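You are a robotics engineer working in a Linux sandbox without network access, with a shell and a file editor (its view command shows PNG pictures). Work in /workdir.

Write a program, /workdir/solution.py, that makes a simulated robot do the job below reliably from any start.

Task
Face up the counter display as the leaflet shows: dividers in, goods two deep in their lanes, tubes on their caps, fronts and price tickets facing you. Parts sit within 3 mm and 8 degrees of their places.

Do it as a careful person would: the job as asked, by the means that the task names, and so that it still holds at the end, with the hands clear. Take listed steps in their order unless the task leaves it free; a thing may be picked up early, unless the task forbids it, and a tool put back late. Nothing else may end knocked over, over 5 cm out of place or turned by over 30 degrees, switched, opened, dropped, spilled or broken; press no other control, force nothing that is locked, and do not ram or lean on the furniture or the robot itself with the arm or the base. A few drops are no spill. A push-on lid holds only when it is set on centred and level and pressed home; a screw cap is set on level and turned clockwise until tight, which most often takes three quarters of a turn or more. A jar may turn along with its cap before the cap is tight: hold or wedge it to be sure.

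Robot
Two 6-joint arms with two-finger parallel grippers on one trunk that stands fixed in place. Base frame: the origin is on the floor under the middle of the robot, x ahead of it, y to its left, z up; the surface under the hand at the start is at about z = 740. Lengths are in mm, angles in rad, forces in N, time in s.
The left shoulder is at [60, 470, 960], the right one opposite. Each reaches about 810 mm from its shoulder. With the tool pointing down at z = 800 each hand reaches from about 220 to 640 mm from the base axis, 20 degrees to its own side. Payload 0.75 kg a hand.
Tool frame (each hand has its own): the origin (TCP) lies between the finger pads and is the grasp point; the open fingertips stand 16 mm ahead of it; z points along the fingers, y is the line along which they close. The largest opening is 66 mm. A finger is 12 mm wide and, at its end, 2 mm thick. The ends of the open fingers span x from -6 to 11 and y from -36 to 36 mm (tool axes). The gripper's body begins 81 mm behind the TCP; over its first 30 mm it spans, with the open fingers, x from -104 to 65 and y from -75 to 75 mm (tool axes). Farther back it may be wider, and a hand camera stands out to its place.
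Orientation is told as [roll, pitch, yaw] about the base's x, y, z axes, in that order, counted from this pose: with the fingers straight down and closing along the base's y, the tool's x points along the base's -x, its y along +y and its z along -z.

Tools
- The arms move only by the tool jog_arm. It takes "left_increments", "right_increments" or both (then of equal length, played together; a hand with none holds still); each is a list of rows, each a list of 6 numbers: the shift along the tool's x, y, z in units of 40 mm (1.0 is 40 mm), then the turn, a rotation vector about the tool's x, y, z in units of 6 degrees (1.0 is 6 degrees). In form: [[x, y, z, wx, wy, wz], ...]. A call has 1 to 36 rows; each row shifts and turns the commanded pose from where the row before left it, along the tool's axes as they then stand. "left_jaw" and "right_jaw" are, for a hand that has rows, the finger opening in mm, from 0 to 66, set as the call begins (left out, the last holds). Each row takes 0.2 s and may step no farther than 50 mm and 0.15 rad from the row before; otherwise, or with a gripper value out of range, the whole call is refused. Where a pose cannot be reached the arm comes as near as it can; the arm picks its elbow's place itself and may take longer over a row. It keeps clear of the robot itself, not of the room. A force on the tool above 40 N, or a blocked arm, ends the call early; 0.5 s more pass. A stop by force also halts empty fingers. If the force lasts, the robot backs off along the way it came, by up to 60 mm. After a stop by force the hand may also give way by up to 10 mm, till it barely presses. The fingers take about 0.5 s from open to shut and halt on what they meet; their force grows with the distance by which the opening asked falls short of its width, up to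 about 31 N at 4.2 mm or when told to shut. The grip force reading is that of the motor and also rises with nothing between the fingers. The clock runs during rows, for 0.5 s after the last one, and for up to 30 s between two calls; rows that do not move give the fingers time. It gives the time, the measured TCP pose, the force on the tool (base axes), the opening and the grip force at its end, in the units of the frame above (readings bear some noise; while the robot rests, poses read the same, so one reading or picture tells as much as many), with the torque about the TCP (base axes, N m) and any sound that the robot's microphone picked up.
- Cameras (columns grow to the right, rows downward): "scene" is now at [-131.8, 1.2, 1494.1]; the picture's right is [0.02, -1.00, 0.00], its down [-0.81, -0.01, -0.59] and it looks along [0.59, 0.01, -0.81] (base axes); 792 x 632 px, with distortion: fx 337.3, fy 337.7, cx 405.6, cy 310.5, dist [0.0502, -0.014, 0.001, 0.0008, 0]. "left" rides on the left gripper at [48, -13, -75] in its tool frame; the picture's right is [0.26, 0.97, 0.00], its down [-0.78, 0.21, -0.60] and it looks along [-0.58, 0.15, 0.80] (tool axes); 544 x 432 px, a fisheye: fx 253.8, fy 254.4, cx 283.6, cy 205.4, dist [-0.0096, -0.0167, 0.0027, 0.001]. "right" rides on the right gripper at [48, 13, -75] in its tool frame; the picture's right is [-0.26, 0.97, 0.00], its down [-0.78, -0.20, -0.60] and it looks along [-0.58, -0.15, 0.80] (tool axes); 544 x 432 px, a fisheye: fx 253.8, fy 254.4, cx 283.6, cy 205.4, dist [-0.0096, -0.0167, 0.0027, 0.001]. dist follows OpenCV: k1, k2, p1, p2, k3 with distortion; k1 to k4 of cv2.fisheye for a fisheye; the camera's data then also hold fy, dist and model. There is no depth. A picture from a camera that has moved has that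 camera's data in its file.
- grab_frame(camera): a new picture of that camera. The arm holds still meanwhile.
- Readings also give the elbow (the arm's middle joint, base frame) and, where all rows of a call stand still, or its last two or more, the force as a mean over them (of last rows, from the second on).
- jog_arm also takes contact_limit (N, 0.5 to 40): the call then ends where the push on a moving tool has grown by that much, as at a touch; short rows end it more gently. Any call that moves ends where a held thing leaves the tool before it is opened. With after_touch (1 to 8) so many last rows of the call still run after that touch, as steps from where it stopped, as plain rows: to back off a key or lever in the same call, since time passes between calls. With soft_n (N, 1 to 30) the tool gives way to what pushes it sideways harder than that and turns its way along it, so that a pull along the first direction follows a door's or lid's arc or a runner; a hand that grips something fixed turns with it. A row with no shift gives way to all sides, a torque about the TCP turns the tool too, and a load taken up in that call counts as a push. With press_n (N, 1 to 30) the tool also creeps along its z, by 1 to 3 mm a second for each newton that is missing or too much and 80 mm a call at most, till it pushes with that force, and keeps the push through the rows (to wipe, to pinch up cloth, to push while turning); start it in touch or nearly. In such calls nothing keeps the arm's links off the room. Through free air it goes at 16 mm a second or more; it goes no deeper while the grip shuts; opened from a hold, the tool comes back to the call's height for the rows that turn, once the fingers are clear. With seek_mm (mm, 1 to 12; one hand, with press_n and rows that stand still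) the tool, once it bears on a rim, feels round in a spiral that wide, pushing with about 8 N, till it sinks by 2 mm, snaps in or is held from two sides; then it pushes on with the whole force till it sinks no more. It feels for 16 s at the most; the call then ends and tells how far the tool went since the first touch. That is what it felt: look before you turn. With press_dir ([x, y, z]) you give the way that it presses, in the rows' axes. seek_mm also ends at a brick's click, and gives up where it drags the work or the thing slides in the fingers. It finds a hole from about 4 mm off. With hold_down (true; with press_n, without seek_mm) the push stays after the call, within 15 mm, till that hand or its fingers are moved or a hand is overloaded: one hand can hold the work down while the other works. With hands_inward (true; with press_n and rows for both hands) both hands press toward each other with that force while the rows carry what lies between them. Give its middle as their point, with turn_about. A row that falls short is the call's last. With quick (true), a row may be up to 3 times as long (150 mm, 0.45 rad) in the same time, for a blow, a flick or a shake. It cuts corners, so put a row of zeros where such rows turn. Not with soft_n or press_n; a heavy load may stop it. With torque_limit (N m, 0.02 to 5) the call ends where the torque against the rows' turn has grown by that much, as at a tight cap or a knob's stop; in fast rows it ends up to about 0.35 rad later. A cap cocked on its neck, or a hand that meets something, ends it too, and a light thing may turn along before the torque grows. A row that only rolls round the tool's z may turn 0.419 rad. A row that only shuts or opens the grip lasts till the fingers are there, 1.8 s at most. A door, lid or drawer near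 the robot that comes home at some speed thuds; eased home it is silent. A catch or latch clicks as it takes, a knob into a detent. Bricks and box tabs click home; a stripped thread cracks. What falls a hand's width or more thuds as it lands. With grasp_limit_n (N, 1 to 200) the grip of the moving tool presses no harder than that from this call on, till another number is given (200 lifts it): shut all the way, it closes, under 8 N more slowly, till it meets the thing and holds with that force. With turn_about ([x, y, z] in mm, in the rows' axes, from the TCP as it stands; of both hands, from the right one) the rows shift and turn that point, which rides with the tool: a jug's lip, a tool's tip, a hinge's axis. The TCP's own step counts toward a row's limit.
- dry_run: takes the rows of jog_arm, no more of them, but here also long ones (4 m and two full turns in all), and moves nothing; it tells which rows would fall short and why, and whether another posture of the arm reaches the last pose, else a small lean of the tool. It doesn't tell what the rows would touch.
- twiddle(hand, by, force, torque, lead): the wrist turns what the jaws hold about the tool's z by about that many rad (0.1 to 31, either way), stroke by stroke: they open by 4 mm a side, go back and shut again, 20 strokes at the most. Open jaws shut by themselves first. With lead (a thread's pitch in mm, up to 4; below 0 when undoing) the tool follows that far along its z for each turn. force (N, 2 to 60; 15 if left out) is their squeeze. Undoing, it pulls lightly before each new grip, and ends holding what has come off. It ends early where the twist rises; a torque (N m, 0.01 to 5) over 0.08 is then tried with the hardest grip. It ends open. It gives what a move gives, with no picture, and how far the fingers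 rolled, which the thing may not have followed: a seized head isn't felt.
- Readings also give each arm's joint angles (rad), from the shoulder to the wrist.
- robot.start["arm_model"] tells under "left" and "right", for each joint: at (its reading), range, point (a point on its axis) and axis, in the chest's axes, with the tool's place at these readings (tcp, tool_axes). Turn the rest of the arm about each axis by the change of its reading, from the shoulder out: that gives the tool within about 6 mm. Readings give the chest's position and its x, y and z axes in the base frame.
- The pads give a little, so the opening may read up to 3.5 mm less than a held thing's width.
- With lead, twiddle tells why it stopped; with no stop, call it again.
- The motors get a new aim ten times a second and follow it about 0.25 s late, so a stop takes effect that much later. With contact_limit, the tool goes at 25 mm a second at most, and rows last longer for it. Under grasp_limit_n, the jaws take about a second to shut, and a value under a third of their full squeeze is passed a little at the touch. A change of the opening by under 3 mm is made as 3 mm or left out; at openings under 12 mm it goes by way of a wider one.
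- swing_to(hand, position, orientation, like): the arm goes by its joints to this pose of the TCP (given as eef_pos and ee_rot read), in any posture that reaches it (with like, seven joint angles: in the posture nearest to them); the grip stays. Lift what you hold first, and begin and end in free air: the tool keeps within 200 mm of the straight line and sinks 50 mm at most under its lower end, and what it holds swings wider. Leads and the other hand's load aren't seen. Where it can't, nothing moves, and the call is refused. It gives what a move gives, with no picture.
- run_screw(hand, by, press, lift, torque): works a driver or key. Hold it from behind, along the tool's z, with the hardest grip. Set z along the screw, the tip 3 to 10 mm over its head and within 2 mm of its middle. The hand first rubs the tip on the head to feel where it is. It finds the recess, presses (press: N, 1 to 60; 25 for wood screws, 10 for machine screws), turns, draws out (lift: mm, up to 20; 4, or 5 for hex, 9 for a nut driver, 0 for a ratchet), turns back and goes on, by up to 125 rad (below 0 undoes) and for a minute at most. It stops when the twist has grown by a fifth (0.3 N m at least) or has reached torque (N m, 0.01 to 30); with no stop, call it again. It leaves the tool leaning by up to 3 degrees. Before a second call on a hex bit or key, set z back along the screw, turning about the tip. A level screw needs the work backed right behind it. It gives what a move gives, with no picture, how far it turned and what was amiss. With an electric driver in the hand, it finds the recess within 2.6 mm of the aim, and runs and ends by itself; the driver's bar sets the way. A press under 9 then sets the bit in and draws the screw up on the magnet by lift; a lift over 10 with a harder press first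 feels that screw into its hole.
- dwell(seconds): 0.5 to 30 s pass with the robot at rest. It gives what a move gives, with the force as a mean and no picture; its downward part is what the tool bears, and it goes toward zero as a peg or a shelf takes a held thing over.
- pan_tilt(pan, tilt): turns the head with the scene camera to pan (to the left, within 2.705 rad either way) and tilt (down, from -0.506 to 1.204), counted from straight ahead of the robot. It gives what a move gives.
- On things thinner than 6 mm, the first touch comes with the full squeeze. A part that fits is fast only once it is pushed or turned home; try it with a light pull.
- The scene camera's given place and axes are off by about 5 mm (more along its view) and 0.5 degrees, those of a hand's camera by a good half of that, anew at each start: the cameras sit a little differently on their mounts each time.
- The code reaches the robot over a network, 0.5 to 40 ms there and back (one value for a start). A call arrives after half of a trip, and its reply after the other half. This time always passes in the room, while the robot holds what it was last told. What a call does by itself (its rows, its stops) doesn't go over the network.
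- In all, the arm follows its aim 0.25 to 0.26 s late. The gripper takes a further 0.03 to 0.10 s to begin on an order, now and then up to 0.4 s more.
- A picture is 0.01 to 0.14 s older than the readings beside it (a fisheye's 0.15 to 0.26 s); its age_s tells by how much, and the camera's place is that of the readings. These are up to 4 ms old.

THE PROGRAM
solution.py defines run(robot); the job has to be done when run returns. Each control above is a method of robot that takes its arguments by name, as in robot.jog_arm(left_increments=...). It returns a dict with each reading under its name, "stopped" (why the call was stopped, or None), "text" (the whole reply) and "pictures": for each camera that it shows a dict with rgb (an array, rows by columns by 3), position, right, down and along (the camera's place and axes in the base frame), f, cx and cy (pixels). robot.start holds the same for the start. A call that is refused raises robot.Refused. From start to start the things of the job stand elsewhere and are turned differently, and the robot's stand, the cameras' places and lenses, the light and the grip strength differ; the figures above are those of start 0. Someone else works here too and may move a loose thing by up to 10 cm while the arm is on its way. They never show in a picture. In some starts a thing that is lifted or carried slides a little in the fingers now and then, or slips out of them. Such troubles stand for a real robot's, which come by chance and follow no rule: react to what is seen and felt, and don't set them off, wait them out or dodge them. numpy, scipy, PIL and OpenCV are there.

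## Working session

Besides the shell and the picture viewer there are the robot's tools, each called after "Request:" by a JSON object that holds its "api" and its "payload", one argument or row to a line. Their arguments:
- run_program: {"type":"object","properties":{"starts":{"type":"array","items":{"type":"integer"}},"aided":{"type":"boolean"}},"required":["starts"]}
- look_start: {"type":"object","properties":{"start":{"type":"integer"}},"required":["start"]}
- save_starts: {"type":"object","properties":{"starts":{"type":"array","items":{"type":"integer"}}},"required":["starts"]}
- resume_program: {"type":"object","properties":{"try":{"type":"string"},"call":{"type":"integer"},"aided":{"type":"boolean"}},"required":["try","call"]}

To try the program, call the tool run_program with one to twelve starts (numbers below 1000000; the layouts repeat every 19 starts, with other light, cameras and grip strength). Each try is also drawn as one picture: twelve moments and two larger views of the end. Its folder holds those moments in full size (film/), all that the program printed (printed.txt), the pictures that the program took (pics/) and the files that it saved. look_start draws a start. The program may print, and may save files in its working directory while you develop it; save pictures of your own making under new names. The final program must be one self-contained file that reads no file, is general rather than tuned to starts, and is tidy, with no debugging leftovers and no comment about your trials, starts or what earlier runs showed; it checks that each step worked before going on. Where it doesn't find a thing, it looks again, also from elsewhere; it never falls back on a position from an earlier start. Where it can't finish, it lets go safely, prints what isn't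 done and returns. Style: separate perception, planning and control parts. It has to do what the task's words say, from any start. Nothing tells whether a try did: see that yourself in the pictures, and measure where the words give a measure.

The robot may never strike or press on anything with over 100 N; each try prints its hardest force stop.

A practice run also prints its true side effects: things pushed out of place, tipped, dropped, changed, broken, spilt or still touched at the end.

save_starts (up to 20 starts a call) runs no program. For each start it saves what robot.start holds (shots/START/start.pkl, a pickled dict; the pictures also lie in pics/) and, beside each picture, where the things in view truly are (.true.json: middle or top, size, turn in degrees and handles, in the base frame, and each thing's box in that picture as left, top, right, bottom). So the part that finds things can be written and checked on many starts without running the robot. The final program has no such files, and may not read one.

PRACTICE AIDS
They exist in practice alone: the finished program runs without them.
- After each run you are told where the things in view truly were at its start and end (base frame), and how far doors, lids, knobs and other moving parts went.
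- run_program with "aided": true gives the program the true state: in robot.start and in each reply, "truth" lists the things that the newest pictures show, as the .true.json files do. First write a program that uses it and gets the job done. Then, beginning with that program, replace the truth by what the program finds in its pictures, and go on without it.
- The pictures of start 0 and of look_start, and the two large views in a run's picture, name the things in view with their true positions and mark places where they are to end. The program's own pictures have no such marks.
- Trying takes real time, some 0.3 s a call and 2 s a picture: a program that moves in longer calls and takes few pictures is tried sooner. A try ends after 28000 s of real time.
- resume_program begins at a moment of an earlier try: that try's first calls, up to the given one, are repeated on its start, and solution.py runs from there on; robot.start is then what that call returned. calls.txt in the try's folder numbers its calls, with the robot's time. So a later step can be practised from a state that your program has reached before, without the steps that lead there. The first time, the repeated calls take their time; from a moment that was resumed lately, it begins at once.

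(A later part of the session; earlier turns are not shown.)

```bash
cd /workdir && wc -l src/* && cat src/a_geometry.py src/b_models.py
```

```text
   267 src/a_geometry.py
   134 src/b_models.py
   254 src/b_things.py
   252 src/c_vision.py
   106 src/c_watch.py
   232 src/d_belief.py
   128 src/d_finder.py
    91 src/e_paths.py
   313 src/f_plans.py
   189 src/g_arm.py
   105 src/h_rig.py
   116 src/i_carry.py
    71 src/j_job.py
  2258 total
"""Face up the counter display: dividers, back row, front row, price tickets.

Parts of this file: geometry, models, perception, planning, control, the job.
Lengths are in mm, angles in rad; poses are 4 x 4 matrices in the base frame.
"""
import itertools
from contextlib import suppress
from dataclasses import dataclass, replace
from functools import cached_property, lru_cache, partial

import cv2
import numpy as np
from scipy.sparse.csgraph import dijkstra
from scipy.spatial import ConvexHull
from scipy.spatial.transform import Rotation

# ======================================================================
# Geometry
# ======================================================================

DEG = np.pi / 180
UP = np.array([0.0, 0.0, 1.0])
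TCP = np.zeros(3)
TOOL_DOWN = np.diag([-1.0, 1.0, -1.0])


def pose(rotation=None, position=(0, 0, 0)):
    rotation = np.eye(3) if rotation is None else rotation
    out = np.zeros(np.broadcast_shapes(np.shape(rotation)[:-2], np.shape(position)[:-1]) + (4, 4))
    out[..., :3, :3], out[..., :3, 3], out[..., 3, 3] = rotation, position, 1
    return out


def inverse(t):
    back = np.swapaxes(t[..., :3, :3], -1, -2)
    return pose(back, -(back @ t[..., :3, 3:])[..., 0])


def transform(t, points):
    """Points moved by a pose; a stack of poses gives a stack of point lists."""
    shift = t[:3, 3] if t.ndim == 2 else t[..., None, :3, 3]
    return np.asarray(points, float) @ np.swapaxes(t[..., :3, :3], -1, -2) + shift


def shifted(t, offset):
    return pose(t[..., :3, :3], t[..., :3, 3] + offset)


def unit(v):
    v = np.asarray(v, float)
    return v / (np.linalg.norm(v, axis=-1, keepdims=True) + 1e-12)


def turn(vector):
    return cv2.Rodrigues(np.array(vector, float))[0]


def turn_vector(rotation):
    return Rotation.from_matrix(rotation).as_rotvec()


def turn_about(axis, angle):
    i, j = (axis + 1) % 3, (axis + 2) % 3
    out = np.zeros(np.shape(angle) + (3, 3))
    out[..., axis, axis] = 1
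    out[..., i, i] = out[..., j, j] = np.cos(angle)
    out[..., j, i] = np.sin(angle)
    out[..., i, j] = -out[..., j, i]
    return out


turn_x, turn_y, turn_z = (partial(turn_about, axis) for axis in range(3))


def nudged(t, step, pivot=None):
    """The pose shifted by step[:3] and turned by step[3:] about a pivot, all in base axes."""
    pivot = t[:3, 3] if pivot is None else pivot
    rotation = turn(step[3:])
    return pose(rotation @ t[:3, :3], pivot + rotation @ (t[:3, 3] - pivot) + step[:3])


def difference(a, b):
    """The step that nudges pose b onto pose a."""
    return np.r_[a[:3, 3] - b[:3, 3], turn_vector(a[:3, :3] @ b[:3, :3].T)]


def between(a, b, count):
    """Poses along the straight way from a to b, without a itself."""
    step = difference(b, a)
    return np.array([nudged(a, step * k / count) for k in range(1, count + 1)])


def standing(x, y, z, yaw=0.0):
    return pose(turn_z(yaw), np.stack(np.broadcast_arrays(x, y, z), -1))


def yaw_of(t):
    return np.arctan2(t[..., 1, 0] - t[..., 0, 1], t[..., 0, 0] + t[..., 1, 1])


def tilt_of(t):
    return np.arccos(np.clip(t[..., 2, 2], -1, 1))


def wrap(angle, period=2 * np.pi):
    return (angle + period / 2) % period - period / 2


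def corners(xs, ys, zs):
    return np.array(list(itertools.product(xs, ys, zs)), float)


class Solid:
    """A convex piece of a model: its corners, face planes, edges and colour."""

    def __init__(self, points, colour=(0, 0, 0), tracked=True):
        self.points = np.asarray(points, float)
        self.colour = colour
        self.tracked = tracked
        hull = ConvexHull(self.points)
        self.planes = np.unique(np.round(hull.equations, 6), axis=0)
        face, slot = np.nonzero(hull.neighbors > np.arange(len(hull.simplices))[:, None])
        sides = np.stack([hull.equations[face], hull.equations[hull.neighbors[face, slot]]], 1)
        bend = np.sum(sides[:, 0, :3] * sides[:, 1, :3], 1)
        real = bend < 1 - 1e-8
        self.edges = hull.simplices[face[:, None], (slot[:, None] + [1, 2]) % 3][real]
        self.sides = sides[real]
        self.sharp = bend[real] < 0.75

    def outline(self, eye):
        """The edges that bound or crease the solid as seen from a point."""
        facing = self.sides[..., :3] @ eye + self.sides[..., 3] > 0
        return self.edges[(facing[:, 0] != facing[:, 1]) | (self.sharp & facing[:, 0])]

    def surface(self, spacing):
        """Points on the corners, edges and faces, about so far apart."""
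        found = [self.points]
        for a, b in self.points[self.edges]:
            found.append(np.linspace(a, b, int(np.linalg.norm(b - a) / spacing) + 2))
        for a, b, c in self.points[ConvexHull(self.points).simplices]:
            count = int(2 * max(np.linalg.norm(b - a), np.linalg.norm(c - a)) / spacing) + 1
            u, v = np.mgrid[:count + 1, :count + 1].reshape(2, -1, 1) / count
            found.append((a + u * (b - a) + v * (c - a))[(u + v)[:, 0] <= 1])
        found = np.vstack(found)
        _, first = np.unique(np.floor(found / spacing), axis=0, return_index=True)
        return np.vstack([self.points, found[first[first >= len(self.points)]]])


def block(xs, ys, zs, *looks):
    return Solid(corners(xs, ys, zs), *looks)


class Shape:
    """A rigid model: convex solids, outlines printed on them, and a plainer hull for clearance tests.

    A motley shape bears prints that the model leaves out.
    """

    def __init__(self, solids, hull=None, marks=(), motley=False):
        self.solids, self.motley = solids, motley
        self.marks = np.concatenate([np.stack([m[:-1], m[1:]], 1) for m in marks] + [np.zeros((0, 2, 3))])
        self.hull = Shape(hull) if hull else self
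        self.planes = np.vstack([s.planes for s in solids])
        self.starts = np.cumsum([0] + [len(s.planes) for s in solids[:-1]])
        self.points = np.vstack([s.points for s in solids])
        self.centre = (self.points.min(0) + self.points.max(0)) / 2
        self.radius = np.linalg.norm(self.points - self.centre, axis=1).max()

    @cached_property
    def swatches(self):
        """Points strewn evenly over the outside in no order, their normals and colours, and the whole area."""
        rng, count = np.random.default_rng(0), 3000
        faces = [(solid, solid.points[corner], plane[:3]) for solid in self.solids
                 for hull in [ConvexHull(solid.points)] for corner, plane in zip(hull.simplices, hull.equations)]
        areas = np.array([np.linalg.norm(np.cross(b - a, c - a)) / 2 for _, (a, b, c), _ in faces])
        found = []
        for index in rng.choice(len(faces), count, p=areas / areas.sum()):
            solid, triangle, normal = faces[index]
            point = rng.dirichlet(np.ones(3)) @ triangle
            found.append([point, normal, solid.colour(point[None])[0] if callable(solid.colour) else solid.colour])
        found = np.array(found, np.float32)
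        found = found[self.distance(found[:, 0] + 0.3 * found[:, 1]) > 0]
        return found[:, 0], found[:, 1], found[:, 2], areas.sum() * len(found) / count

    def distance(self, points):
        """A lower bound of each point's distance from the shape; negative inside."""
        heights = self.planes[:, :3] @ points.reshape(-1, 3).T + self.planes[:, 3:]
        each = [heights[start:start + len(s.planes)].max(0) for s, start in zip(self.solids, self.starts)]
        return np.min(each, 0).reshape(points.shape[:-1])

    def cast(self, eye, rays):
        """Depth, colour and normal where unit rays from a point first meet the shape."""
        count = len(rays)
        depth, colour, normal = np.full(count, np.inf), np.zeros((count, 3)), np.zeros((count, 3))
        offset = self.centre - eye
        near = np.flatnonzero(offset @ offset - (rays @ offset) ** 2 < self.radius ** 2)
        if not len(near):
            return depth, colour, normal
        slope = (self.planes[:, :3] @ rays[near].T + 1e-9).astype(np.float32)
        height = (self.planes[:, :3] @ eye + self.planes[:, 3]).astype(np.float32)
        reach = -height[:, None] / slope
        entering = np.where(slope < 0, reach, -np.inf)
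        leaving = np.where(slope > 0, reach, np.inf)
        for solid, start in zip(self.solids, self.starts):
            rows = slice(start, start + len(solid.planes))
            entry = entering[rows].max(0)
            hit = (entry > 0) & (entry < leaving[rows].min(0)) & (entry < depth[near])
            if hit.any():
                index = near[hit]
                depth[index] = entry[hit]
                normal[index] = solid.planes[entering[rows][:, hit].argmax(0), :3]
                colour[index] = (solid.colour(eye + rays[index] * depth[index, None])
                                 if callable(solid.colour) else solid.colour)
        return depth, colour, normal


class Cloud:
    """Surface points in small clusters, for quick clearance tests."""

    def __init__(self, points, size=24):
        waiting, clusters = [points], []
        while waiting:
            part = waiting.pop()
            if len(part) <= size:
                clusters.append(np.resize(part, (size, 3)))
            else:
                part = part[np.argsort(part[:, np.ptp(part, axis=0).argmax()])]
                waiting += np.split(part, [size * max(1, round(len(part) / size / 2))])
        self.points = np.array(clusters)
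        self.centres = (self.points.min(1) + self.points.max(1)) / 2
        self.radii = np.linalg.norm(self.points - self.centres[:, None], axis=2).max(1)

    def clearance(self, poses, bodies, limit):
        """How far the cloud is from the nearest body at each pose, up to a limit."""
        centres, least = transform(poses, self.centres), np.full(len(poses), float(limit))
        for body in bodies:
            shape, back = body.shape.hull, inverse(body.pose)
            offset = centres - transform(body.pose, shape.centre)
            at, cluster = np.nonzero(np.sum(offset ** 2, -1) < (shape.radius + self.radii + limit) ** 2)
            near = shape.distance(transform(back, centres[at, cluster])) < self.radii[cluster] + limit
            at, cluster = at[near], cluster[near]
            if len(at):
                np.minimum.at(least, at, shape.distance(transform(back @ poses[at], self.points[cluster])).min(1))
        return least


@dataclass(eq=False)
class Body:
    """A shape at a pose, which is counted from the body that carries it, if one does."""
    shape: Shape
    local: np.ndarray
    carrier: "Body" = None

    @property
    def pose(self):
        return self.local if self.carrier is None else self.carrier.pose @ self.local

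    @property
    def centre(self):
        return transform(self.pose, self.shape.centre)

    def nudge(self, step):
        self.local = nudged(self.local, step)

    def hand_over(self, carrier):
        self.local = self.pose if carrier is None else inverse(carrier.pose) @ self.pose
        self.carrier = carrier


# ======================================================================
# Models: the robot
# ======================================================================

TABLE_Z = 740.0
IMAGE_CIRCLE = 274
WALL_COLOUR = np.array([150.0, 152.0, 148.0])
TABLE_COLOUR = (205, 195, 178)
BLACK = (62, 62, 60)
WIDE_OPEN = 66.0
SIDES = {"left": -1.0, "right": 1.0}


def finger_solids(gap):
    tip = [(7.9, 0, 16), (-1.8, 0, 16), (7.9, 1.9, 16), (-1.8, 1.9, 16),
           (19.6, 5.5, -39.5), (19.7, 23.9, -39.5), (-26.9, 6.6, -57), (-26.9, 24, -57)]
    knuckle = [(x, y, z) for y in (6.5, 27) for x, z in
               [(19, -37), (27, -41), (31, -49), (30, -56), (24, -62), (-22, -60), (-22, -52)]]
    carriage = corners((-22.5, 22), (7, 27), (-73, -57))
    return [Solid((np.array(points) + [0, gap / 2, 0]) * [1, side, 1], BLACK, points is tip)
            for side in (1, -1) for points in (tip, knuckle, carriage)]


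@lru_cache(None)
def hand_shape(gap):
    """What a hand's own camera sees of it, in the tool frame."""
    return Shape(finger_solids(gap) + [block((-16, 16), (-75, 75), (-99, -72), BLACK, False)])


@lru_cache(None)
def hand_cloud(hand, gap):
    """The whole gripper with its camera and bracket, in the tool frame."""
    rail = np.vstack([corners((-17, 17), (-76, 76), (-99, -73)), corners((-36, 32), (-25, 25), (-101, -82))])
    bracket = [(x, y, z) for y in (-24, 24) for x, z in [(-95, -91), (-113, -122), (-80, -139), (-35, -110), (-35, -132)]]
    camera = corners((30, 66), SIDES[hand] * np.array([1, 25]), (-94, -71))
    body = [Solid(rail), Solid(bracket), Solid(camera), block((-36, 22), (-20, 20), (-147, -99))]
    fingers = [solid.surface(4 if solid.tracked else 9) for solid in finger_solids(gap)]
    return Cloud(np.vstack(fingers + [solid.surface(11) for solid in body]))


ROBOT_BASE = Body(Shape([block((-300, 188), (-620, 620), (600, 838)), block((-220, -40), (-90, 90), (838, 1600))]
                        + [block((-40, 135), (y - 75, y + 75), (838, 1000)) for y in (-470, 470)]), pose())

UPPER_ARM, FOREARM, WRIST_TO_TOOL = 305.9, 300.0, 199.7
ELBOW_BEND = np.arctan2(60, 300)
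JOINT_LOW = np.array([-2.0, -1.6, ELBOW_BEND + 0.22, -2.95, -1.73, -2.95])
JOINT_HIGH = np.array([2.0, 1.21, 2.85, 2.95, 1.9, 2.95])
JOINT_WEIGHT = np.array([1.5, 1.5, 1.0, 0.4, 0.6, 0.35])
ARM_RADII = np.array([45, 45, 45, 45, 38, 36, 36, 38, 42, 42, 42, 36])


class Kinematics:
    """One arm's geometry. Every method takes single joint vectors or stacks of them."""

    def __init__(self, hand):
        self.hand, self.side = hand, SIDES[hand]
        self.shoulder = np.array([60.0, -470.0 * self.side, 960.0])

    def links(self, q):
        """The elbow, the wrist, the tool pose and the six joint axes."""
        q = np.asarray(q, float)
        waist = turn_z(self.side * q[..., 0])
        elbow = self.shoulder + (waist @ turn_y(q[..., 1] + ELBOW_BEND))[..., 2] * UPPER_ARM
        forearm = waist @ turn_y(q[..., 1] + q[..., 2]) @ turn_z(self.side * q[..., 3])
        wrist = elbow + forearm[..., 2] * FOREARM
        tool = forearm @ turn_y(q[..., 4]) @ turn_z(self.side * q[..., 5])
        axes = np.stack([self.side * waist[..., 2], waist[..., 1], waist[..., 1],
                         self.side * forearm[..., 2], forearm[..., 1], self.side * tool[..., 2]], -2)
        return elbow, wrist, pose(tool, wrist + tool[..., 2] * WRIST_TO_TOOL), axes

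    def tool(self, q):
        return self.links(q)[2]

    def body(self, q):
        """A rough model of all that the arm may hide in one posture."""
        elbow, wrist, tool, _ = self.links(q)
        girth = corners(*[(-48, 48)] * 3)
        parts = [np.vstack([a + girth, b + girth]) for a, b in ((self.shoulder, elbow), (elbow, wrist))]
        parts.append(transform(tool, np.vstack([corners((-115, 68), (-78, 78), (-200, -60)), corners((-10, 12), (-38, 38), (16,))])))
        return Body(Shape([Solid(points, BLACK, False) for points in parts], motley=True), pose())

    def jacobian(self, q, point=None):
        """Shift of a point on the tool, and turn of the tool, for each joint (6 x 6)."""
        elbow, wrist, tool, axes = self.links(q)
        origins = np.array([self.shoulder, self.shoulder, elbow, wrist, wrist, wrist])
        return np.vstack([np.cross(axes, (tool[:3, 3] if point is None else point) - origins).T, axes.T])

    def torques(self, q, payload=0.0):
        """What the arm's weight and a payload in kg put on each joint, in N m."""
        elbow, wrist, tool, _ = self.links(q)
        masses = [(0.8, 0.3 * self.shoulder + 0.7 * elbow, 2), (0.74, 0.43 * elbow + 0.57 * wrist, 3),
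                  (0.96, wrist + 85 * tool[:3, 2], 6), (payload, tool[:3, 3], 6)]
        return sum(-9.81e-3 * kg * self.jacobian(q, at)[2] * (np.arange(6) < joints) for kg, at, joints in masses)

    def solve(self, poses):
        """Joint angles for tool poses, one set for each way of bending the wrist; NaN beyond reach."""
        reach = poses[..., :3, 3] - poses[..., :3, 2] * WRIST_TO_TOOL - self.shoulder
        cosine = (np.sum(reach ** 2, -1) - UPPER_ARM ** 2 - FOREARM ** 2) / (2 * UPPER_ARM * FOREARM)
        bend = np.arccos(np.clip(cosine, -1, 1))
        azimuth = np.arctan2(reach[..., 1], reach[..., 0])
        lean = (np.arctan2(np.hypot(reach[..., 0], reach[..., 1]), reach[..., 2])
                - np.arctan2(FOREARM * np.sin(bend), UPPER_ARM + FOREARM * np.cos(bend)))
        w = np.swapaxes(turn_z(azimuth) @ turn_y(lean + bend), -1, -2) @ poses[..., :3, :3]
        q = np.stack([np.stack([self.side * azimuth, lean - ELBOW_BEND, bend + ELBOW_BEND,
                                self.side * np.arctan2(way * w[..., 1, 2], way * w[..., 0, 2]),
                                way * np.arccos(np.clip(w[..., 2, 2], -1, 1)),
                                self.side * np.arctan2(way * w[..., 2, 1], -way * w[..., 2, 0])], -1)
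                      for way in (1, -1)], -2)
        return np.where(np.abs(cosine)[..., None, None] < 1, q, np.nan)

    @staticmethod
    def slack(q):
        """The distance from the nearest joint limit; negative if beyond it or out of reach."""
        return np.nan_to_num(np.minimum(q - JOINT_LOW, JOINT_HIGH - q).min(-1), nan=-1.0)

    def track(self, poses, q):
        """Joint angles along a row of poses, going on from q; None if the arm cannot follow."""
        path = []
        for options in self.solve(np.asarray(poses)):
            jump = np.abs(options - q).max(1)
            if not np.min(jump) < 0.7 or self.slack(options[np.argmin(jump)]) < 0:
                return None
            q = options[np.argmin(jump)]
            path.append(q)

    def line(self, q, goal, step=8.0):
        """Joint angles along the straight way of the tool from posture q to a goal pose."""
        start = self.tool(q)
        way = difference(goal, start)
        count = 1 + int(max(np.linalg.norm(way[:3]), 200 * np.linalg.norm(way[3:])) / step)
        return self.track(between(start, goal, count), q)
```

```bash
cd /workdir && cat src/b_things.py src/c_vision.py
```

```text
# ======================================================================
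# Models: the display and the things that go into it
# ======================================================================
# The display's frame lies on the table under the middle of the ticket rack, x toward the back.
# A thing's frame lies in the middle of its foot, and its front faces -x.

DECK_Z, GROOVE_Z, SLOT_Z = 30.0, 20.0, 18.0
RACK_TOP, RACK_Z = 16.0, 4.0
TICKET_PINCH_Z = 40.0
SLOT_X, GROOVE_X, FRONT_ROW_X, BACK_ROW_X = 81.5, 168.0, 136.8, 193.7
LANE_Y = (120.0, 40.0, -40.0, -120.0)
GROOVE_Y = (80.0, 0.0, -80.0)
RACK_Y = (127.5, 42.5, -42.5, -127.5)
TABLE_X, TABLE_Y = (-128.0, 620.0), (-650.0, 650.0)


def slotted(xs, half_width, zs, colour, slot_xs, slot_ys, half_length):
    """A plate with a row of slots through it."""
    cuts = sorted([-half_width, half_width] + [y + s * half_length for y in slot_ys for s in (-1, 1)])
    return ([block(ends, (-half_width, half_width), zs, colour) for ends in zip(xs, slot_xs)]
            + [block(slot_xs, ys, zs, colour) for ys in zip(cuts[::2], cuts[1::2])])


def display_shape():
    deck, wall, rack, width = (190, 193, 198), (143, 146, 150), (132, 136, 140), (-165.8, 165.8)
    solids = slotted((106.5, 227.8), 165.8, (0, 29.7), deck, (111.0, 224.0), GROOVE_Y, 9.25)
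    solids += slotted((72.2, 106.5), 165.8, (0, 29.7), deck, (77.9, 85.1), LANE_Y, 36.3)
    solids += slotted((-13.9, 13.9), 170.4, (0, 15.9), rack, (-4.5, 4.5), RACK_Y, 37.3)
    solids += [block((109, 226), (-100, 100), (0, 19.6), (157, 161, 167)),
               block((76, 88), (-160, 160), (0, SLOT_Z), (140, 142, 150), False),
               block((-12.2, 12.2), (-192.7, 192.7), (0, 1.5), rack)]
    walls = [block((227.8, 232.7), width, (0, 99.0), wall), block((105.5, 108.25), width, (29.7, 44.9), (188, 203, 213))]
    walls += [block((108.25, 227.8), (162.3 * side, 165.8 * side), (29.7, 74.2), wall) for side in (-1, 1)]
    for y, ink in zip(LANE_Y, [(286, 172, 124), (120, 138, 202), (295, 300, 300), (135, 183, 148)]):
        solids += [block((227.5, 227.8), (y - 37, y + 37), (74.4, 94.5), ink),
                   block((72.0, 72.2), (y - 37, y + 37), (4.8, 24.8), 0.85 * np.array(ink))]
    hull = [block((72.2, 232.7), width, (0, DECK_Z)), block((-14, 14), (-171, 171), (0, RACK_TOP)),
            block((-13, 13), (-194, 194), (0, 3)), block((165, 191), (-190, 190), (0, 3))]
    return Shape(solids + walls, hull + walls)


DISPLAY = display_shape()
TABLE = Shape([block(TABLE_X, TABLE_Y, (-1, 0), TABLE_COLOUR, False)], [block(TABLE_X, TABLE_Y, (-60, 0))])
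CARTONS = Shape([block((462, 620), (side * 255, side * 610), (0, 290), (235, 185, 135), False) for side in (-1, 1)], motley=True)
LEAFLET = Shape([Solid([(x + dx, y, z) for x, z in ((-94, 0), (52, 265)) for dx in (0, 2) for y in (-210, 210)], (300, 300, 297))],
                [Solid([(x, y, z) for x, z in ((-98, 0), (98, 0), (45, 268), (60, 268)) for y in (-213, 213)])], motley=True)


def rectangle(half_width, low, high):
    return np.array([(-half_width, low), (half_width, low), (half_width, high), (-half_width, high)], float)


def ellipse(half_width, low, high, count=32):
    angle = np.arange(count) * 2 * np.pi / count
    return np.c_[half_width * np.cos(angle), (low + high) / 2 + (high - low) / 2 * np.sin(angle)]


def lotus(half_width, low, high):
    half = np.array([(0, 0.04), (0.4, 0), (0.7, 0.08), (0.9, 0.27), (1, 0.52), (0.68, 0.55), (0.62, 0.86), (0.24, 0.78)])
    return np.vstack([half, [(0, 1)], half[:0:-1] * [-1, 1]]) * [half_width, high - low] + [0, low]


def painter(colour, front, back):
    """A colour function from a ground colour and each face's prints, as (outline in y and z, ink)."""
    sheets = np.full((2, 840, 320, 3), colour, np.float32)
    for sheet, prints in zip(sheets, (front, back)):
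        for outline, ink in prints:
            cv2.fillPoly(sheet, [np.rint((outline + [40, 0]) * 4).astype(np.int32)], tuple(map(float, ink)))

    def paint(points):
        column, row = np.clip(np.rint((points[:, 1:] + [40, 0]) * 4), 0, [319, 839]).astype(int).T
        return sheets[(points[:, 0] > 0).astype(int), row, column]
    return paint


def printed_line(outline, depth):
    """A closed outline in y and z laid on the surface x = depth(y, z)."""
    ends = zip(outline, np.roll(outline, -1, 0))
    flat = np.vstack([np.linspace(a, b, 2 + int(np.linalg.norm(b - a) / 6))[:-1] for a, b in ends] + [outline[:1]])
    return np.c_[np.broadcast_to(depth(*flat.T), len(flat)), flat]


def tube_section(z, width, height):
    """Half the width and half the thickness of a tube at a height."""
    rise = np.clip((z - 24) / (height - 31), 0, 1)
    return 22 + (width / 2 - 22) * rise ** 1.08, 22 - 21 * rise ** 1.85


def tube_shape(width, height, colour, cap, accent, label):
    def rings(levels, count):
        angle = np.arange(count) * 2 * np.pi / count
        wide, thick = tube_section(np.array(levels)[:, None], width, height)
        return np.stack(np.broadcast_arrays(thick * np.cos(angle), wide * np.sin(angle), np.c_[levels]), -1).reshape(-1, 3)

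    def depth(y, z):
        wide, thick = tube_section(z, width, height)
        return thick * np.sqrt(np.maximum(1 - (y / wide) ** 2, 0))

    def up(*parts):
        return 24 + (height - 24) * np.array(parts)

    band = (rectangle(40, 0, *up(0.098)), accent)
    oval, leaf = ellipse(0.345 * width, *up(0.276, 0.746)), lotus(0.106 * (height - 24), *up(0.752, 0.885))
    panel, code = rectangle(width / 3, *up(0.115, 0.905)), rectangle(14, *up(0.15, 0.25))
    rim, name, text = ellipse(0.345 * width + 0.6, *up(0.272, 0.75)), rectangle(18, *up(0.49, 0.56)), rectangle(17, *up(0.29, 0.88))
    paint = painter(colour, [band, (rim, accent), (oval, label), (name, 0.72 * np.array(label)), (leaf, accent)],
                    [band, (panel, label), (text, 0.92 * np.array(label)), (code, (205, 200, 190))])
    crimp = corners((-1.2, 1.2), (-width / 2, width / 2), (height - 7, height))
    solids = [Solid(np.vstack([rings([0.0], 24) * [0.97, 0.97, 1], rings([2.0, 24.0], 24)]), cap),
              Solid(rings(np.linspace(24, height - 7, 8), 24), paint),
              Solid(np.vstack([crimp, corners((-1.2, 1.2), (-20, 20), (height - 40,))]), colour)]
    hull = Solid(np.vstack([rings(np.r_[0, up(0.2, 0.5, 0.75)], 12) * [1.04, 1.01, 1], crimp]))
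    marks = [printed_line(outline, lambda y, z: -depth(y, z)) for outline in (oval, leaf)]
    marks += [printed_line(outline, depth) for outline in (panel, code)]
    return Shape(solids, [hull], marks)


def box_shape():
    leaf, code = lotus(18.5, 68, 93), rectangle(18, 14, 35)
    paint = painter((122, 169, 120), [(leaf, (210, 233, 186))], [(code, (203, 205, 186))])
    marks = [printed_line(leaf, lambda y, z: -22), printed_line(code, lambda y, z: 22)]
    return Shape([block((-22, 22), (-25, 25), (0, 135), paint)], marks=marks)


def divider_shape():
    blade = [(end * (43.5 + 11.5 * np.cos(a)), y, 43.5 + 11.5 * np.sin(a))
             for end in (1, -1) for a in np.linspace(0, np.pi / 2, 5) for y in (-1.9, 1.9)]
    colour = (85, 83, 80)
    return Shape([block((-55, 55), (-7.9, 7.9), (0, 10), colour),
                  Solid(np.vstack([blade, corners((-55, 55), (-1.9, 1.9), (4,))]), colour)])


def ticket_shape(colour):
    screen = rectangle(29, 16, 44)
    return Shape([block((-2.5, 2.5), (-35, 35), (0, 52), painter(colour, [(screen, (200, 198, 182))], []))],
                 marks=[printed_line(screen, lambda y, z: -2.5)])


@dataclass
class Grasp:
    """A tool pose in a thing's frame, with the finger gap around the thing and on it.

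    A grasp that steers may be begun at an angle: closing the fingers turns the thing into line.
    """
    pose: np.ndarray
    gap: float
    width: float
    cost: float
    steers: bool = False


def grasps_at(point, azimuths, tilts, gap, width, cost=0.0, steers=False):
    """Grasps with the fingers closing level; the tool leans toward an azimuth, camera uppermost."""
    return [Grasp(pose(turn_z(a * DEG) @ turn_y(-t * DEG) @ turn_x(np.pi), point), gap, width,
                  cost + (t < 0) * 0.4 + abs(wrap(a, 90)) / 60, steers)
            for a in azimuths for t in tilts]


def tube_grasps(width, height):
    wide, thick = tube_section(92, width, height)
    body = [g for a in range(0, 360, 15) for g in grasps_at(
        (0, 0, 92), (a,), (56, 62, 68, 75, 82), WIDE_OPEN, 2 * np.hypot(wide * np.cos(a * DEG), thick * np.sin(a * DEG)))]
    return (body + grasps_at((0, 0, height + 1), (90, -90), (-25, -12, 0, 12, 25), 28, 6, 0.5, True)
            + grasps_at((0, 0, height - 6), (90, -90), (38, 50, 62, 74, 86), 28, 6, 1.0, True))


def box_grasps():
    tilts = (-25, -12, 0, 12, 25, 38, 50, 62, 74, 86)
    return (grasps_at((0, 0, 116), (0, 180), tilts, WIDE_OPEN, 50) + grasps_at((0, 0, 116), (90, -90), tilts, 62, 44, 0.2))


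def divider_grasps():
    return [g for x in (0, -20, 20, -38, 38) for g in grasps_at((x, 0, 47), (0, 180), (-20, 0, 15, 30, 42, 54), 28, 3.8, (x / 30) ** 2)]


def ticket_grasps():
    """Grasps of the top edge with just the fingertips."""
    grasps = [g for y in (0, -18, 18) for tilt in range(-48, 49, 12)
              for g in grasps_at((0, y, TICKET_PINCH_Z), (90, -90), (tilt,), 20, 5, abs(y) / 30 + (tilt / 40) ** 2)]
    return [replace(g, pose=g.pose @ pose(None, (0, 0, -16))) for g in grasps]


@dataclass(eq=False)
class Kind:
    """A sort of thing: its looks, how to take it, its mass in kg and the turn after which it looks the same."""
    name: str
    shape: Shape
    grasps: list
    mass: float
    period: float = 2 * np.pi
    round: bool = False

    @cached_property
    def cloud(self):
        return Cloud(np.vstack([solid.surface(7) for solid in self.shape.hull.solids]))

    @cached_property
    def tools(self):
        return np.array([grasp.pose for grasp in self.grasps])


def tube(name, width, height, mass, *colours):
    body = Body(tube_shape(width, height, *colours), pose())
    grasps = [g for g in tube_grasps(width, height)
              if min(hand_cloud(hand, g.gap).clearance(g.pose[None], [body], 5)[0] for hand in SIDES) > 3]
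    return Kind(f"{name} tube", body.shape, grasps, mass, round=True)


DIVIDER = Kind("lane divider", divider_shape(), divider_grasps(), 0.03, np.pi)
GOODS = (tube("orange", 67, 190, 0.1, (276, 150, 78), (105, 115, 93), (105, 125, 98), (284, 264, 228)),
         tube("navy", 70, 200, 0.1, (88, 95, 130), (195, 143, 120), (235, 175, 155), (269, 260, 250)),
         tube("white", 66, 170, 0.1, (282, 282, 266), (123, 100, 78), (140, 180, 120), (246, 262, 229)),
         Kind("green serum box", box_shape(), box_grasps(), 0.1))
TICKETS = tuple(Kind(f"{name} price ticket", ticket_shape(colour), ticket_grasps(), 0.02) for name, colour in
                [("orange", (245, 150, 100)), ("blue", (88, 102, 165)), ("white", (255, 255, 250)), ("green", (110, 158, 120))])
STOCK = TICKETS + 2 * (GOODS[0], GOODS[1], GOODS[3]) + 3 * (DIVIDER,) + 2 * (GOODS[2],)


@dataclass(eq=False)
class Place:
    """Where a kind of thing belongs, in which step, from how high it is lowered there and how deep it sinks."""
    name: str
    kind: Kind
    local: np.ndarray
    step: int
    lift: float
    depth: float = 0.0


PLACES = ([Place(f"groove {n}", DIVIDER, standing(GROOVE_X, y, GROOVE_Z), 1, 38, DECK_Z - GROOVE_Z) for n, y in enumerate(GROOVE_Y, 1)]
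          + [Place(f"{row} of lane {n}", kind, standing(x, y, DECK_Z), step, 56)
             for row, x, step in (("back", BACK_ROW_X, 2), ("front", FRONT_ROW_X, 3))
             for n, (kind, y) in enumerate(zip(GOODS, LANE_Y), 1)]
          + [Place(f"slot {n}", kind, standing(SLOT_X, y, SLOT_Z), 4, 30, DECK_Z - SLOT_Z) for n, (kind, y) in enumerate(zip(TICKETS, LANE_Y), 1)])


@dataclass(eq=False)
class Thing(Body):
    """One of the things of the job; place is set once it has been put there.

    votes is the pictures' evidence for each trial yaw; confirmed tells that a hand's camera has seen it well.
    """
    kind: Kind = None
    place: Place = None
    missing: bool = False
    votes: np.ndarray = None
    confirmed: bool = False

    @property
    def is_loose(self):
        """Whether it stands on the bare table, where anyone may move it."""
        return self.place is None and self.carrier is None and not self.missing and self.kind not in TICKETS


# ======================================================================
# Perception: cameras and edge tracking
# ======================================================================

MODEL_ERROR = 0.4
OPPONENT = np.array([[1 / 3, 1 / 3, 1 / 3], [1.0, -1.0, 0.0], [0.6, 0.6, -1.2]], np.float32)


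class View:
    """A picture with its lens and the pose of its camera."""

    def __init__(self, picture):
        self.rgb = picture["rgb"].astype(np.float32)
        self.fisheye = picture["model"] == "fisheye"
        self.focal = np.array([picture["f"], picture["fy"]])
        self.middle = np.array([picture["cx"], picture["cy"]])
        self.dist = np.array(picture["dist"], float)
        u, _, vt = np.linalg.svd(np.c_[picture["right"], picture["down"], picture["along"]])
        self.pose = pose(u @ vt, picture["position"])
        self.gain = np.ones(3)

    def distort(self, xy):
        k, r2 = self.dist, np.sum(xy * xy, -1, keepdims=True)
        if self.fisheye:
            return xy * (1 + r2 * (k[0] + r2 * (k[1] + r2 * (k[2] + r2 * k[3]))))
        r2 = np.minimum(r2, 3.0)
        cross = 2 * xy[..., :1] * xy[..., 1:]
        return (xy * (1 + r2 * (k[0] + r2 * (k[1] + r2 * k[4])))
                + cross * k[[2, 3]] + (r2 + 2 * xy * xy) * k[[3, 2]])

    def pixels(self, points, camera=None):
        camera = self.pose if camera is None else camera
        local = (np.asarray(points, float) - camera[:3, 3]) @ camera[:3, :3]
        if self.fisheye:
            r = np.linalg.norm(local[..., :2], axis=-1, keepdims=True) + 1e-9
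            xy = local[..., :2] / r * np.arctan2(r, local[..., 2:])
        else:
            xy = local[..., :2] / np.maximum(local[..., 2:], 1.0)
        return self.distort(xy) * self.focal + self.middle

    def rays(self, pixels):
        seen = (np.asarray(pixels, float) - self.middle) / self.focal
        xy = seen.copy()
        for _ in range(6):
            xy += seen - self.distort(xy)
        if self.fisheye:
            r = np.linalg.norm(xy, axis=-1, keepdims=True) + 1e-9
            local = np.concatenate([xy / r * np.sin(r), np.cos(r)], -1)
        else:
            local = unit(np.concatenate([xy, np.ones_like(xy[..., :1])], -1))
        return local @ self.pose[:3, :3].T

    def on_level(self, pixels, z):
        rays, eye = self.rays(pixels), self.pose[:3, 3]
        return eye + rays * ((z - eye[2]) / np.minimum(rays[..., 2], -1e-3))[..., None]

    def shows(self, pixels, margin=4):
        size = np.array(self.rgb.shape[1::-1]) - 1
        inside = np.all((pixels > margin) & (pixels < size - margin), -1)
        if self.fisheye:
            inside &= np.linalg.norm(pixels - self.middle, axis=-1) < IMAGE_CIRCLE - margin
        return inside

    def sample(self, pixels):
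        """Balanced colours at any array of pixel positions."""
        flat = np.asarray(pixels, np.float32).reshape(len(pixels), -1, 2)
        parts = [cv2.remap(self.rgb, flat[i:i + 30000], None, cv2.INTER_LINEAR, borderMode=cv2.BORDER_REPLICATE)
                 for i in range(0, len(flat), 30000)]
        return np.concatenate(parts).reshape(np.shape(pixels)[:-1] + (3,)) * self.gain.astype(np.float32)

    def grid(self, step):
        rows, columns = np.mgrid[step // 2:self.rgb.shape[0]:step, step // 2:self.rgb.shape[1]:step]
        return np.stack([columns, rows], -1).astype(float)


def lit(paint, upward):
    """A paint's colour on faces whose normals point so far upward."""
    return paint * (0.6 + 0.4 * np.clip(upward, -0.5, 1))[..., None]


def render(view, bodies, pixels):
    """Depth, expected colour and body index (-1 for none) at a list of pixels."""
    rays, eye = view.rays(pixels), view.pose[:3, 3]
    depth, colour = np.full(len(rays), np.inf), np.tile(WALL_COLOUR, (len(rays), 1))
    owner = np.full(len(rays), -1)
    for index, body in enumerate(bodies):
        rotation = body.pose[:3, :3]
        found, paint, normal = body.shape.cast((eye - body.pose[:3, 3]) @ rotation, rays @ rotation)
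        nearer = found < depth
        depth[nearer], colour[nearer], owner[nearer] = found[nearer], lit(paint[nearer], normal[nearer] @ rotation[2]), index
    return depth, colour, owner


def balance(view, bodies):
    """Set the view's colour gains so that its light surfaces look as the models say."""
    pixels = view.grid(16).reshape(-1, 2)
    pixels = pixels[view.shows(pixels)]
    _, expected, owner = render(view, bodies, pixels)
    view.gain = np.ones(3)
    seen = view.sample(pixels) + 1
    light = (owner >= 0) & (expected.min(1) > 150) & (seen.min(1) > 50)
    if light.sum() > 8:
        view.gain = np.median(expected[light] / seen[light], 0)


@dataclass
class Edges:
    """Points on a body's visible edges, with the colour step expected across each."""
    body: Body
    points: np.ndarray
    pixels: np.ndarray
    normals: np.ndarray
    steps: np.ndarray
    noise: np.ndarray
    found: np.ndarray = None
    weight: np.ndarray = None


def expected_edges(view, body, bodies, spacing=5.0):
    """Sample the edges of one body that the view should show, but none with another body's edge close beside it."""
    eye = transform(inverse(body.pose), view.pose[:3, 3])
    ends = np.vstack([body.shape.marks] + [s.points[s.outline(eye)] for s in body.shape.solids if s.tracked])
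    length = np.linalg.norm(np.diff(view.pixels(transform(body.pose, ends)), axis=1)[:, 0], axis=1)
    count = np.diff(np.floor(np.cumsum(np.r_[0, np.minimum(length, 700)]) / spacing)).astype(int)
    edge = np.repeat(np.arange(len(ends)), count)
    part = (np.arange(len(edge)) - np.repeat(np.cumsum(count) - count, count) + 0.5) / count[edge]
    run = ends[edge, 1] - ends[edge, 0]
    points = ends[edge, 0] + run * part[:, None]
    pixels = view.pixels(transform(body.pose, points))
    along = unit(view.pixels(transform(body.pose, points + 0.1 * unit(run))) - pixels)
    normals = along[:, ::-1] * [-1, 1]
    index = np.flatnonzero(view.shows(pixels, 6))
    distance = np.linalg.norm(points[index] - eye, axis=1)
    beside = np.clip(3 * view.focal[0] / distance, 2, 7)
    offsets = np.array(np.broadcast_arrays(-1.2, 1.2, -0.05, 0.05, -beside, beside))
    depth, colour, owner = render(view, bodies, (pixels[index] + offsets[..., None] * normals[index]).reshape(-1, 2))
    depth, colour, own = depth.reshape(6, -1), colour.reshape(6, -1, 3) @ OPPONENT.T, owner.reshape(6, -1) == bodies.index(body)
    steps = colour[1] - colour[0]
    crisp = (np.linalg.norm(colour[3] - colour[2], axis=1) > 8) | (edge[index] < len(body.shape.marks))
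    rivalled = (np.linalg.norm(colour[4:] - colour[:2], axis=2) > 18) & ~(own[4:] & own[:2])
    good = (crisp & ~rivalled.any(0) & (depth[2:4].max(0) > distance - 0.8) & (depth[:2].min(0) > distance - 25)
            & (np.linalg.norm(steps, axis=1) > 10))
    index = index[good]
    noise = np.hypot(1.0, MODEL_ERROR * view.focal[0] / distance[good])
    return Edges(body, points[index], pixels[index], normals[index], steps[good], noise)


def edge_response(view, edges, reach):
    """Offsets across the edges, and at each the strength of a colour step of the expected kind."""
    offsets = np.arange(-int(2 * reach) - 3, int(2 * reach) + 4) / 2
    across = edges.pixels[:, None] + offsets[:, None] * edges.normals[:, None]
    along = edges.normals[:, None, ::-1] * [1, -1]
    profile = sum(view.sample(across + t * along) for t in (-2, -1, 0, 1, 2)) @ OPPONENT.T / 5
    step = profile[:, 4:] - profile[:, :-4]
    wanted = np.broadcast_to(edges.steps[:, None], step.shape).copy()
    unsure = np.abs(edges.steps[:, 0]) < 0.5 * np.linalg.norm(edges.steps[:, 1:], axis=1) + 30
    wanted[unsure, :, 0] = np.sign(step[unsure, :, 0]) * np.maximum(np.abs(wanted[unsure, :, 0]), 20)
    return offsets[2:-2], np.maximum(np.sum(step * unit(wanted), -1), 0)


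def match_edges(view, edges, reach):
    """Find for each edge point the likeliest colour step within its reach."""
    if not len(edges.points):
        edges.found, edges.weight = edges.pixels, np.zeros(0)
        return
    offsets, strength = edge_response(view, edges, reach.max())
    inner = strength[:, 1:-1]
    enough = 0.35 * np.linalg.norm(edges.steps, axis=1, keepdims=True) + 6
    peak = (inner >= strength[:, :-2]) & (inner > strength[:, 2:])
    far = np.abs(offsets[1:-1]) / reach[:, None]
    merit = peak * (far <= 1) * np.tanh(inner / enough) * np.exp(-0.5 * far ** 2)
    best, rows = merit.argmax(1) + 1, np.arange(len(merit))
    before, top, after = (strength[rows, best + k] for k in (-1, 0, 1))
    fine = np.clip(0.25 * (after - before) / (2 * top - before - after + 1e-6), -0.25, 0.25)
    edges.found = edges.pixels + (offsets[best] + fine)[:, None] * edges.normals
    edges.weight = (merit.max(1) > 0) * np.clip((top - 4) / enough[:, 0], 0, 1)


def best_shift(view, edge_sets, reach):
    """The shift in the picture that lays the expected edges best on real ones."""
    shifts = np.stack(np.meshgrid(*[np.arange(-reach, reach + 1, 2.0)] * 2), -1).reshape(-1, 2)
    smooth = cv2.GaussianBlur(view.rgb * view.gain.astype(np.float32), (0, 0), 1.5) @ OPPONENT.T
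    slopes = np.dstack([cv2.Sobel(smooth, -1, 1, 0), cv2.Sobel(smooth, -1, 0, 1)]) / 2
    pixels, normals, steps = (np.vstack([getattr(e, k) for e in edge_sets]) for k in ("pixels", "normals", "steps"))
    if not len(pixels):
        return np.zeros(2)
    keep = slice(None, None, 1 + len(pixels) // 300)
    pixels, normals, steps = pixels[keep], normals[keep], steps[keep]
    at = np.clip(np.rint(pixels[:, None] + shifts), 0, np.array(view.rgb.shape[1::-1]) - 1).astype(int)
    filters = (normals[:, :, None] * unit(steps)[:, None, :]).reshape(-1, 6).astype(np.float32)
    strength = np.einsum("nsk,nk->ns", slopes[at[..., 1], at[..., 0]], filters)
    size = np.linalg.norm(steps, axis=1, keepdims=True)
    merit = (np.clip(strength / (0.4 * size + 10), -0.3, 1) * np.minimum(size, 60)).sum(0)
    return shifts[np.argmax(merit * (1 - 0.15 * np.sum(shifts ** 2, 1) / reach ** 2))]


@dataclass
class Fit:
    """What an alignment found: its unknowns, their covariance and how well each body fits."""
    x: np.ndarray
    covariance: np.ndarray
    support: dict
    count: dict


def align(sightings, place, covariance, search=0, doubts=(2.0, 1.0, 0.5, 0.2, 0.0)):
    """Fit unknowns x, of mean zero and the given covariance, so that the models' edges lie on the pictures'.

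    sightings: (view, bodies to track, all bodies in that view) for each picture.
    place(x) sets the poses of the views and bodies. Each round looks for edges within so many standard
    deviations as its doubt says. With search, a shift of up to so many pixels is sought first.
    """
    prior, probe = np.linalg.inv(covariance), 1e-3 * np.sqrt(np.diag(covariance))
    x = np.zeros(len(prior))

    def across(values):
        place(values)
        return np.concatenate([np.sum(view.pixels(transform(e.body.pose, e.points)) * e.normals, 1) for view, e in sets])

    for doubt in ((None,) if search else ()) + tuple(doubts):
        place(x)
        sets = [(view, expected_edges(view, body, bodies)) for view, tracked, bodies in sightings for body in tracked]
        ends = np.cumsum([len(e.points) for _, e in sets])[:-1]
        here = across(x)
        slopes = np.stack([(across(x + p * d) - here) / p for p, d in zip(probe, np.eye(len(x)))], 1)
        noise = np.concatenate([e.noise for _, e in sets])
        if doubt is None:
            reach = np.full(len(noise), 10.0)
            for view, _, _ in sightings:
                own = [e for v, e in sets if v is view]
                shift = best_shift(view, own, search)
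                for edges in own:
                    edges.found, edges.weight = edges.pixels + shift, np.ones(len(edges.pixels))
        else:
            reach = 2 * noise + doubt * np.minimum(np.sqrt(np.sum(slopes @ covariance * slopes, 1)), 12)
            for (view, edges), part in zip(sets, np.split(reach, ends)):
                match_edges(view, edges, part)
        weight = np.concatenate([e.weight for _, e in sets])
        error = here - np.concatenate([np.sum(e.found * e.normals, 1) for _, e in sets])
        for width in (0.8, 0.6, 0.45, 0.35, 0.3):
            trust = weight / (1 + (error / (width * reach)) ** 2) ** 2 / (0.6 * reach) ** 2
            information = slopes.T @ (slopes * trust[:, None]) + prior
            step = -np.linalg.solve(information, slopes.T @ (trust * error) + prior @ x)
            x, error = x + step, error + slopes @ step
    place(x)
    support, count = {}, {}
    for (_, edges), good in zip(sets, np.split(weight * (np.abs(error) < 1.2 * noise), ends)):
        support[edges.body] = support.get(edges.body, 0) + good.sum()
        count[edges.body] = count.get(edges.body, 0) + len(good)
    return Fit(x, np.linalg.inv(information), {b: support[b] / max(count[b], 1) for b in count}, count)
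```

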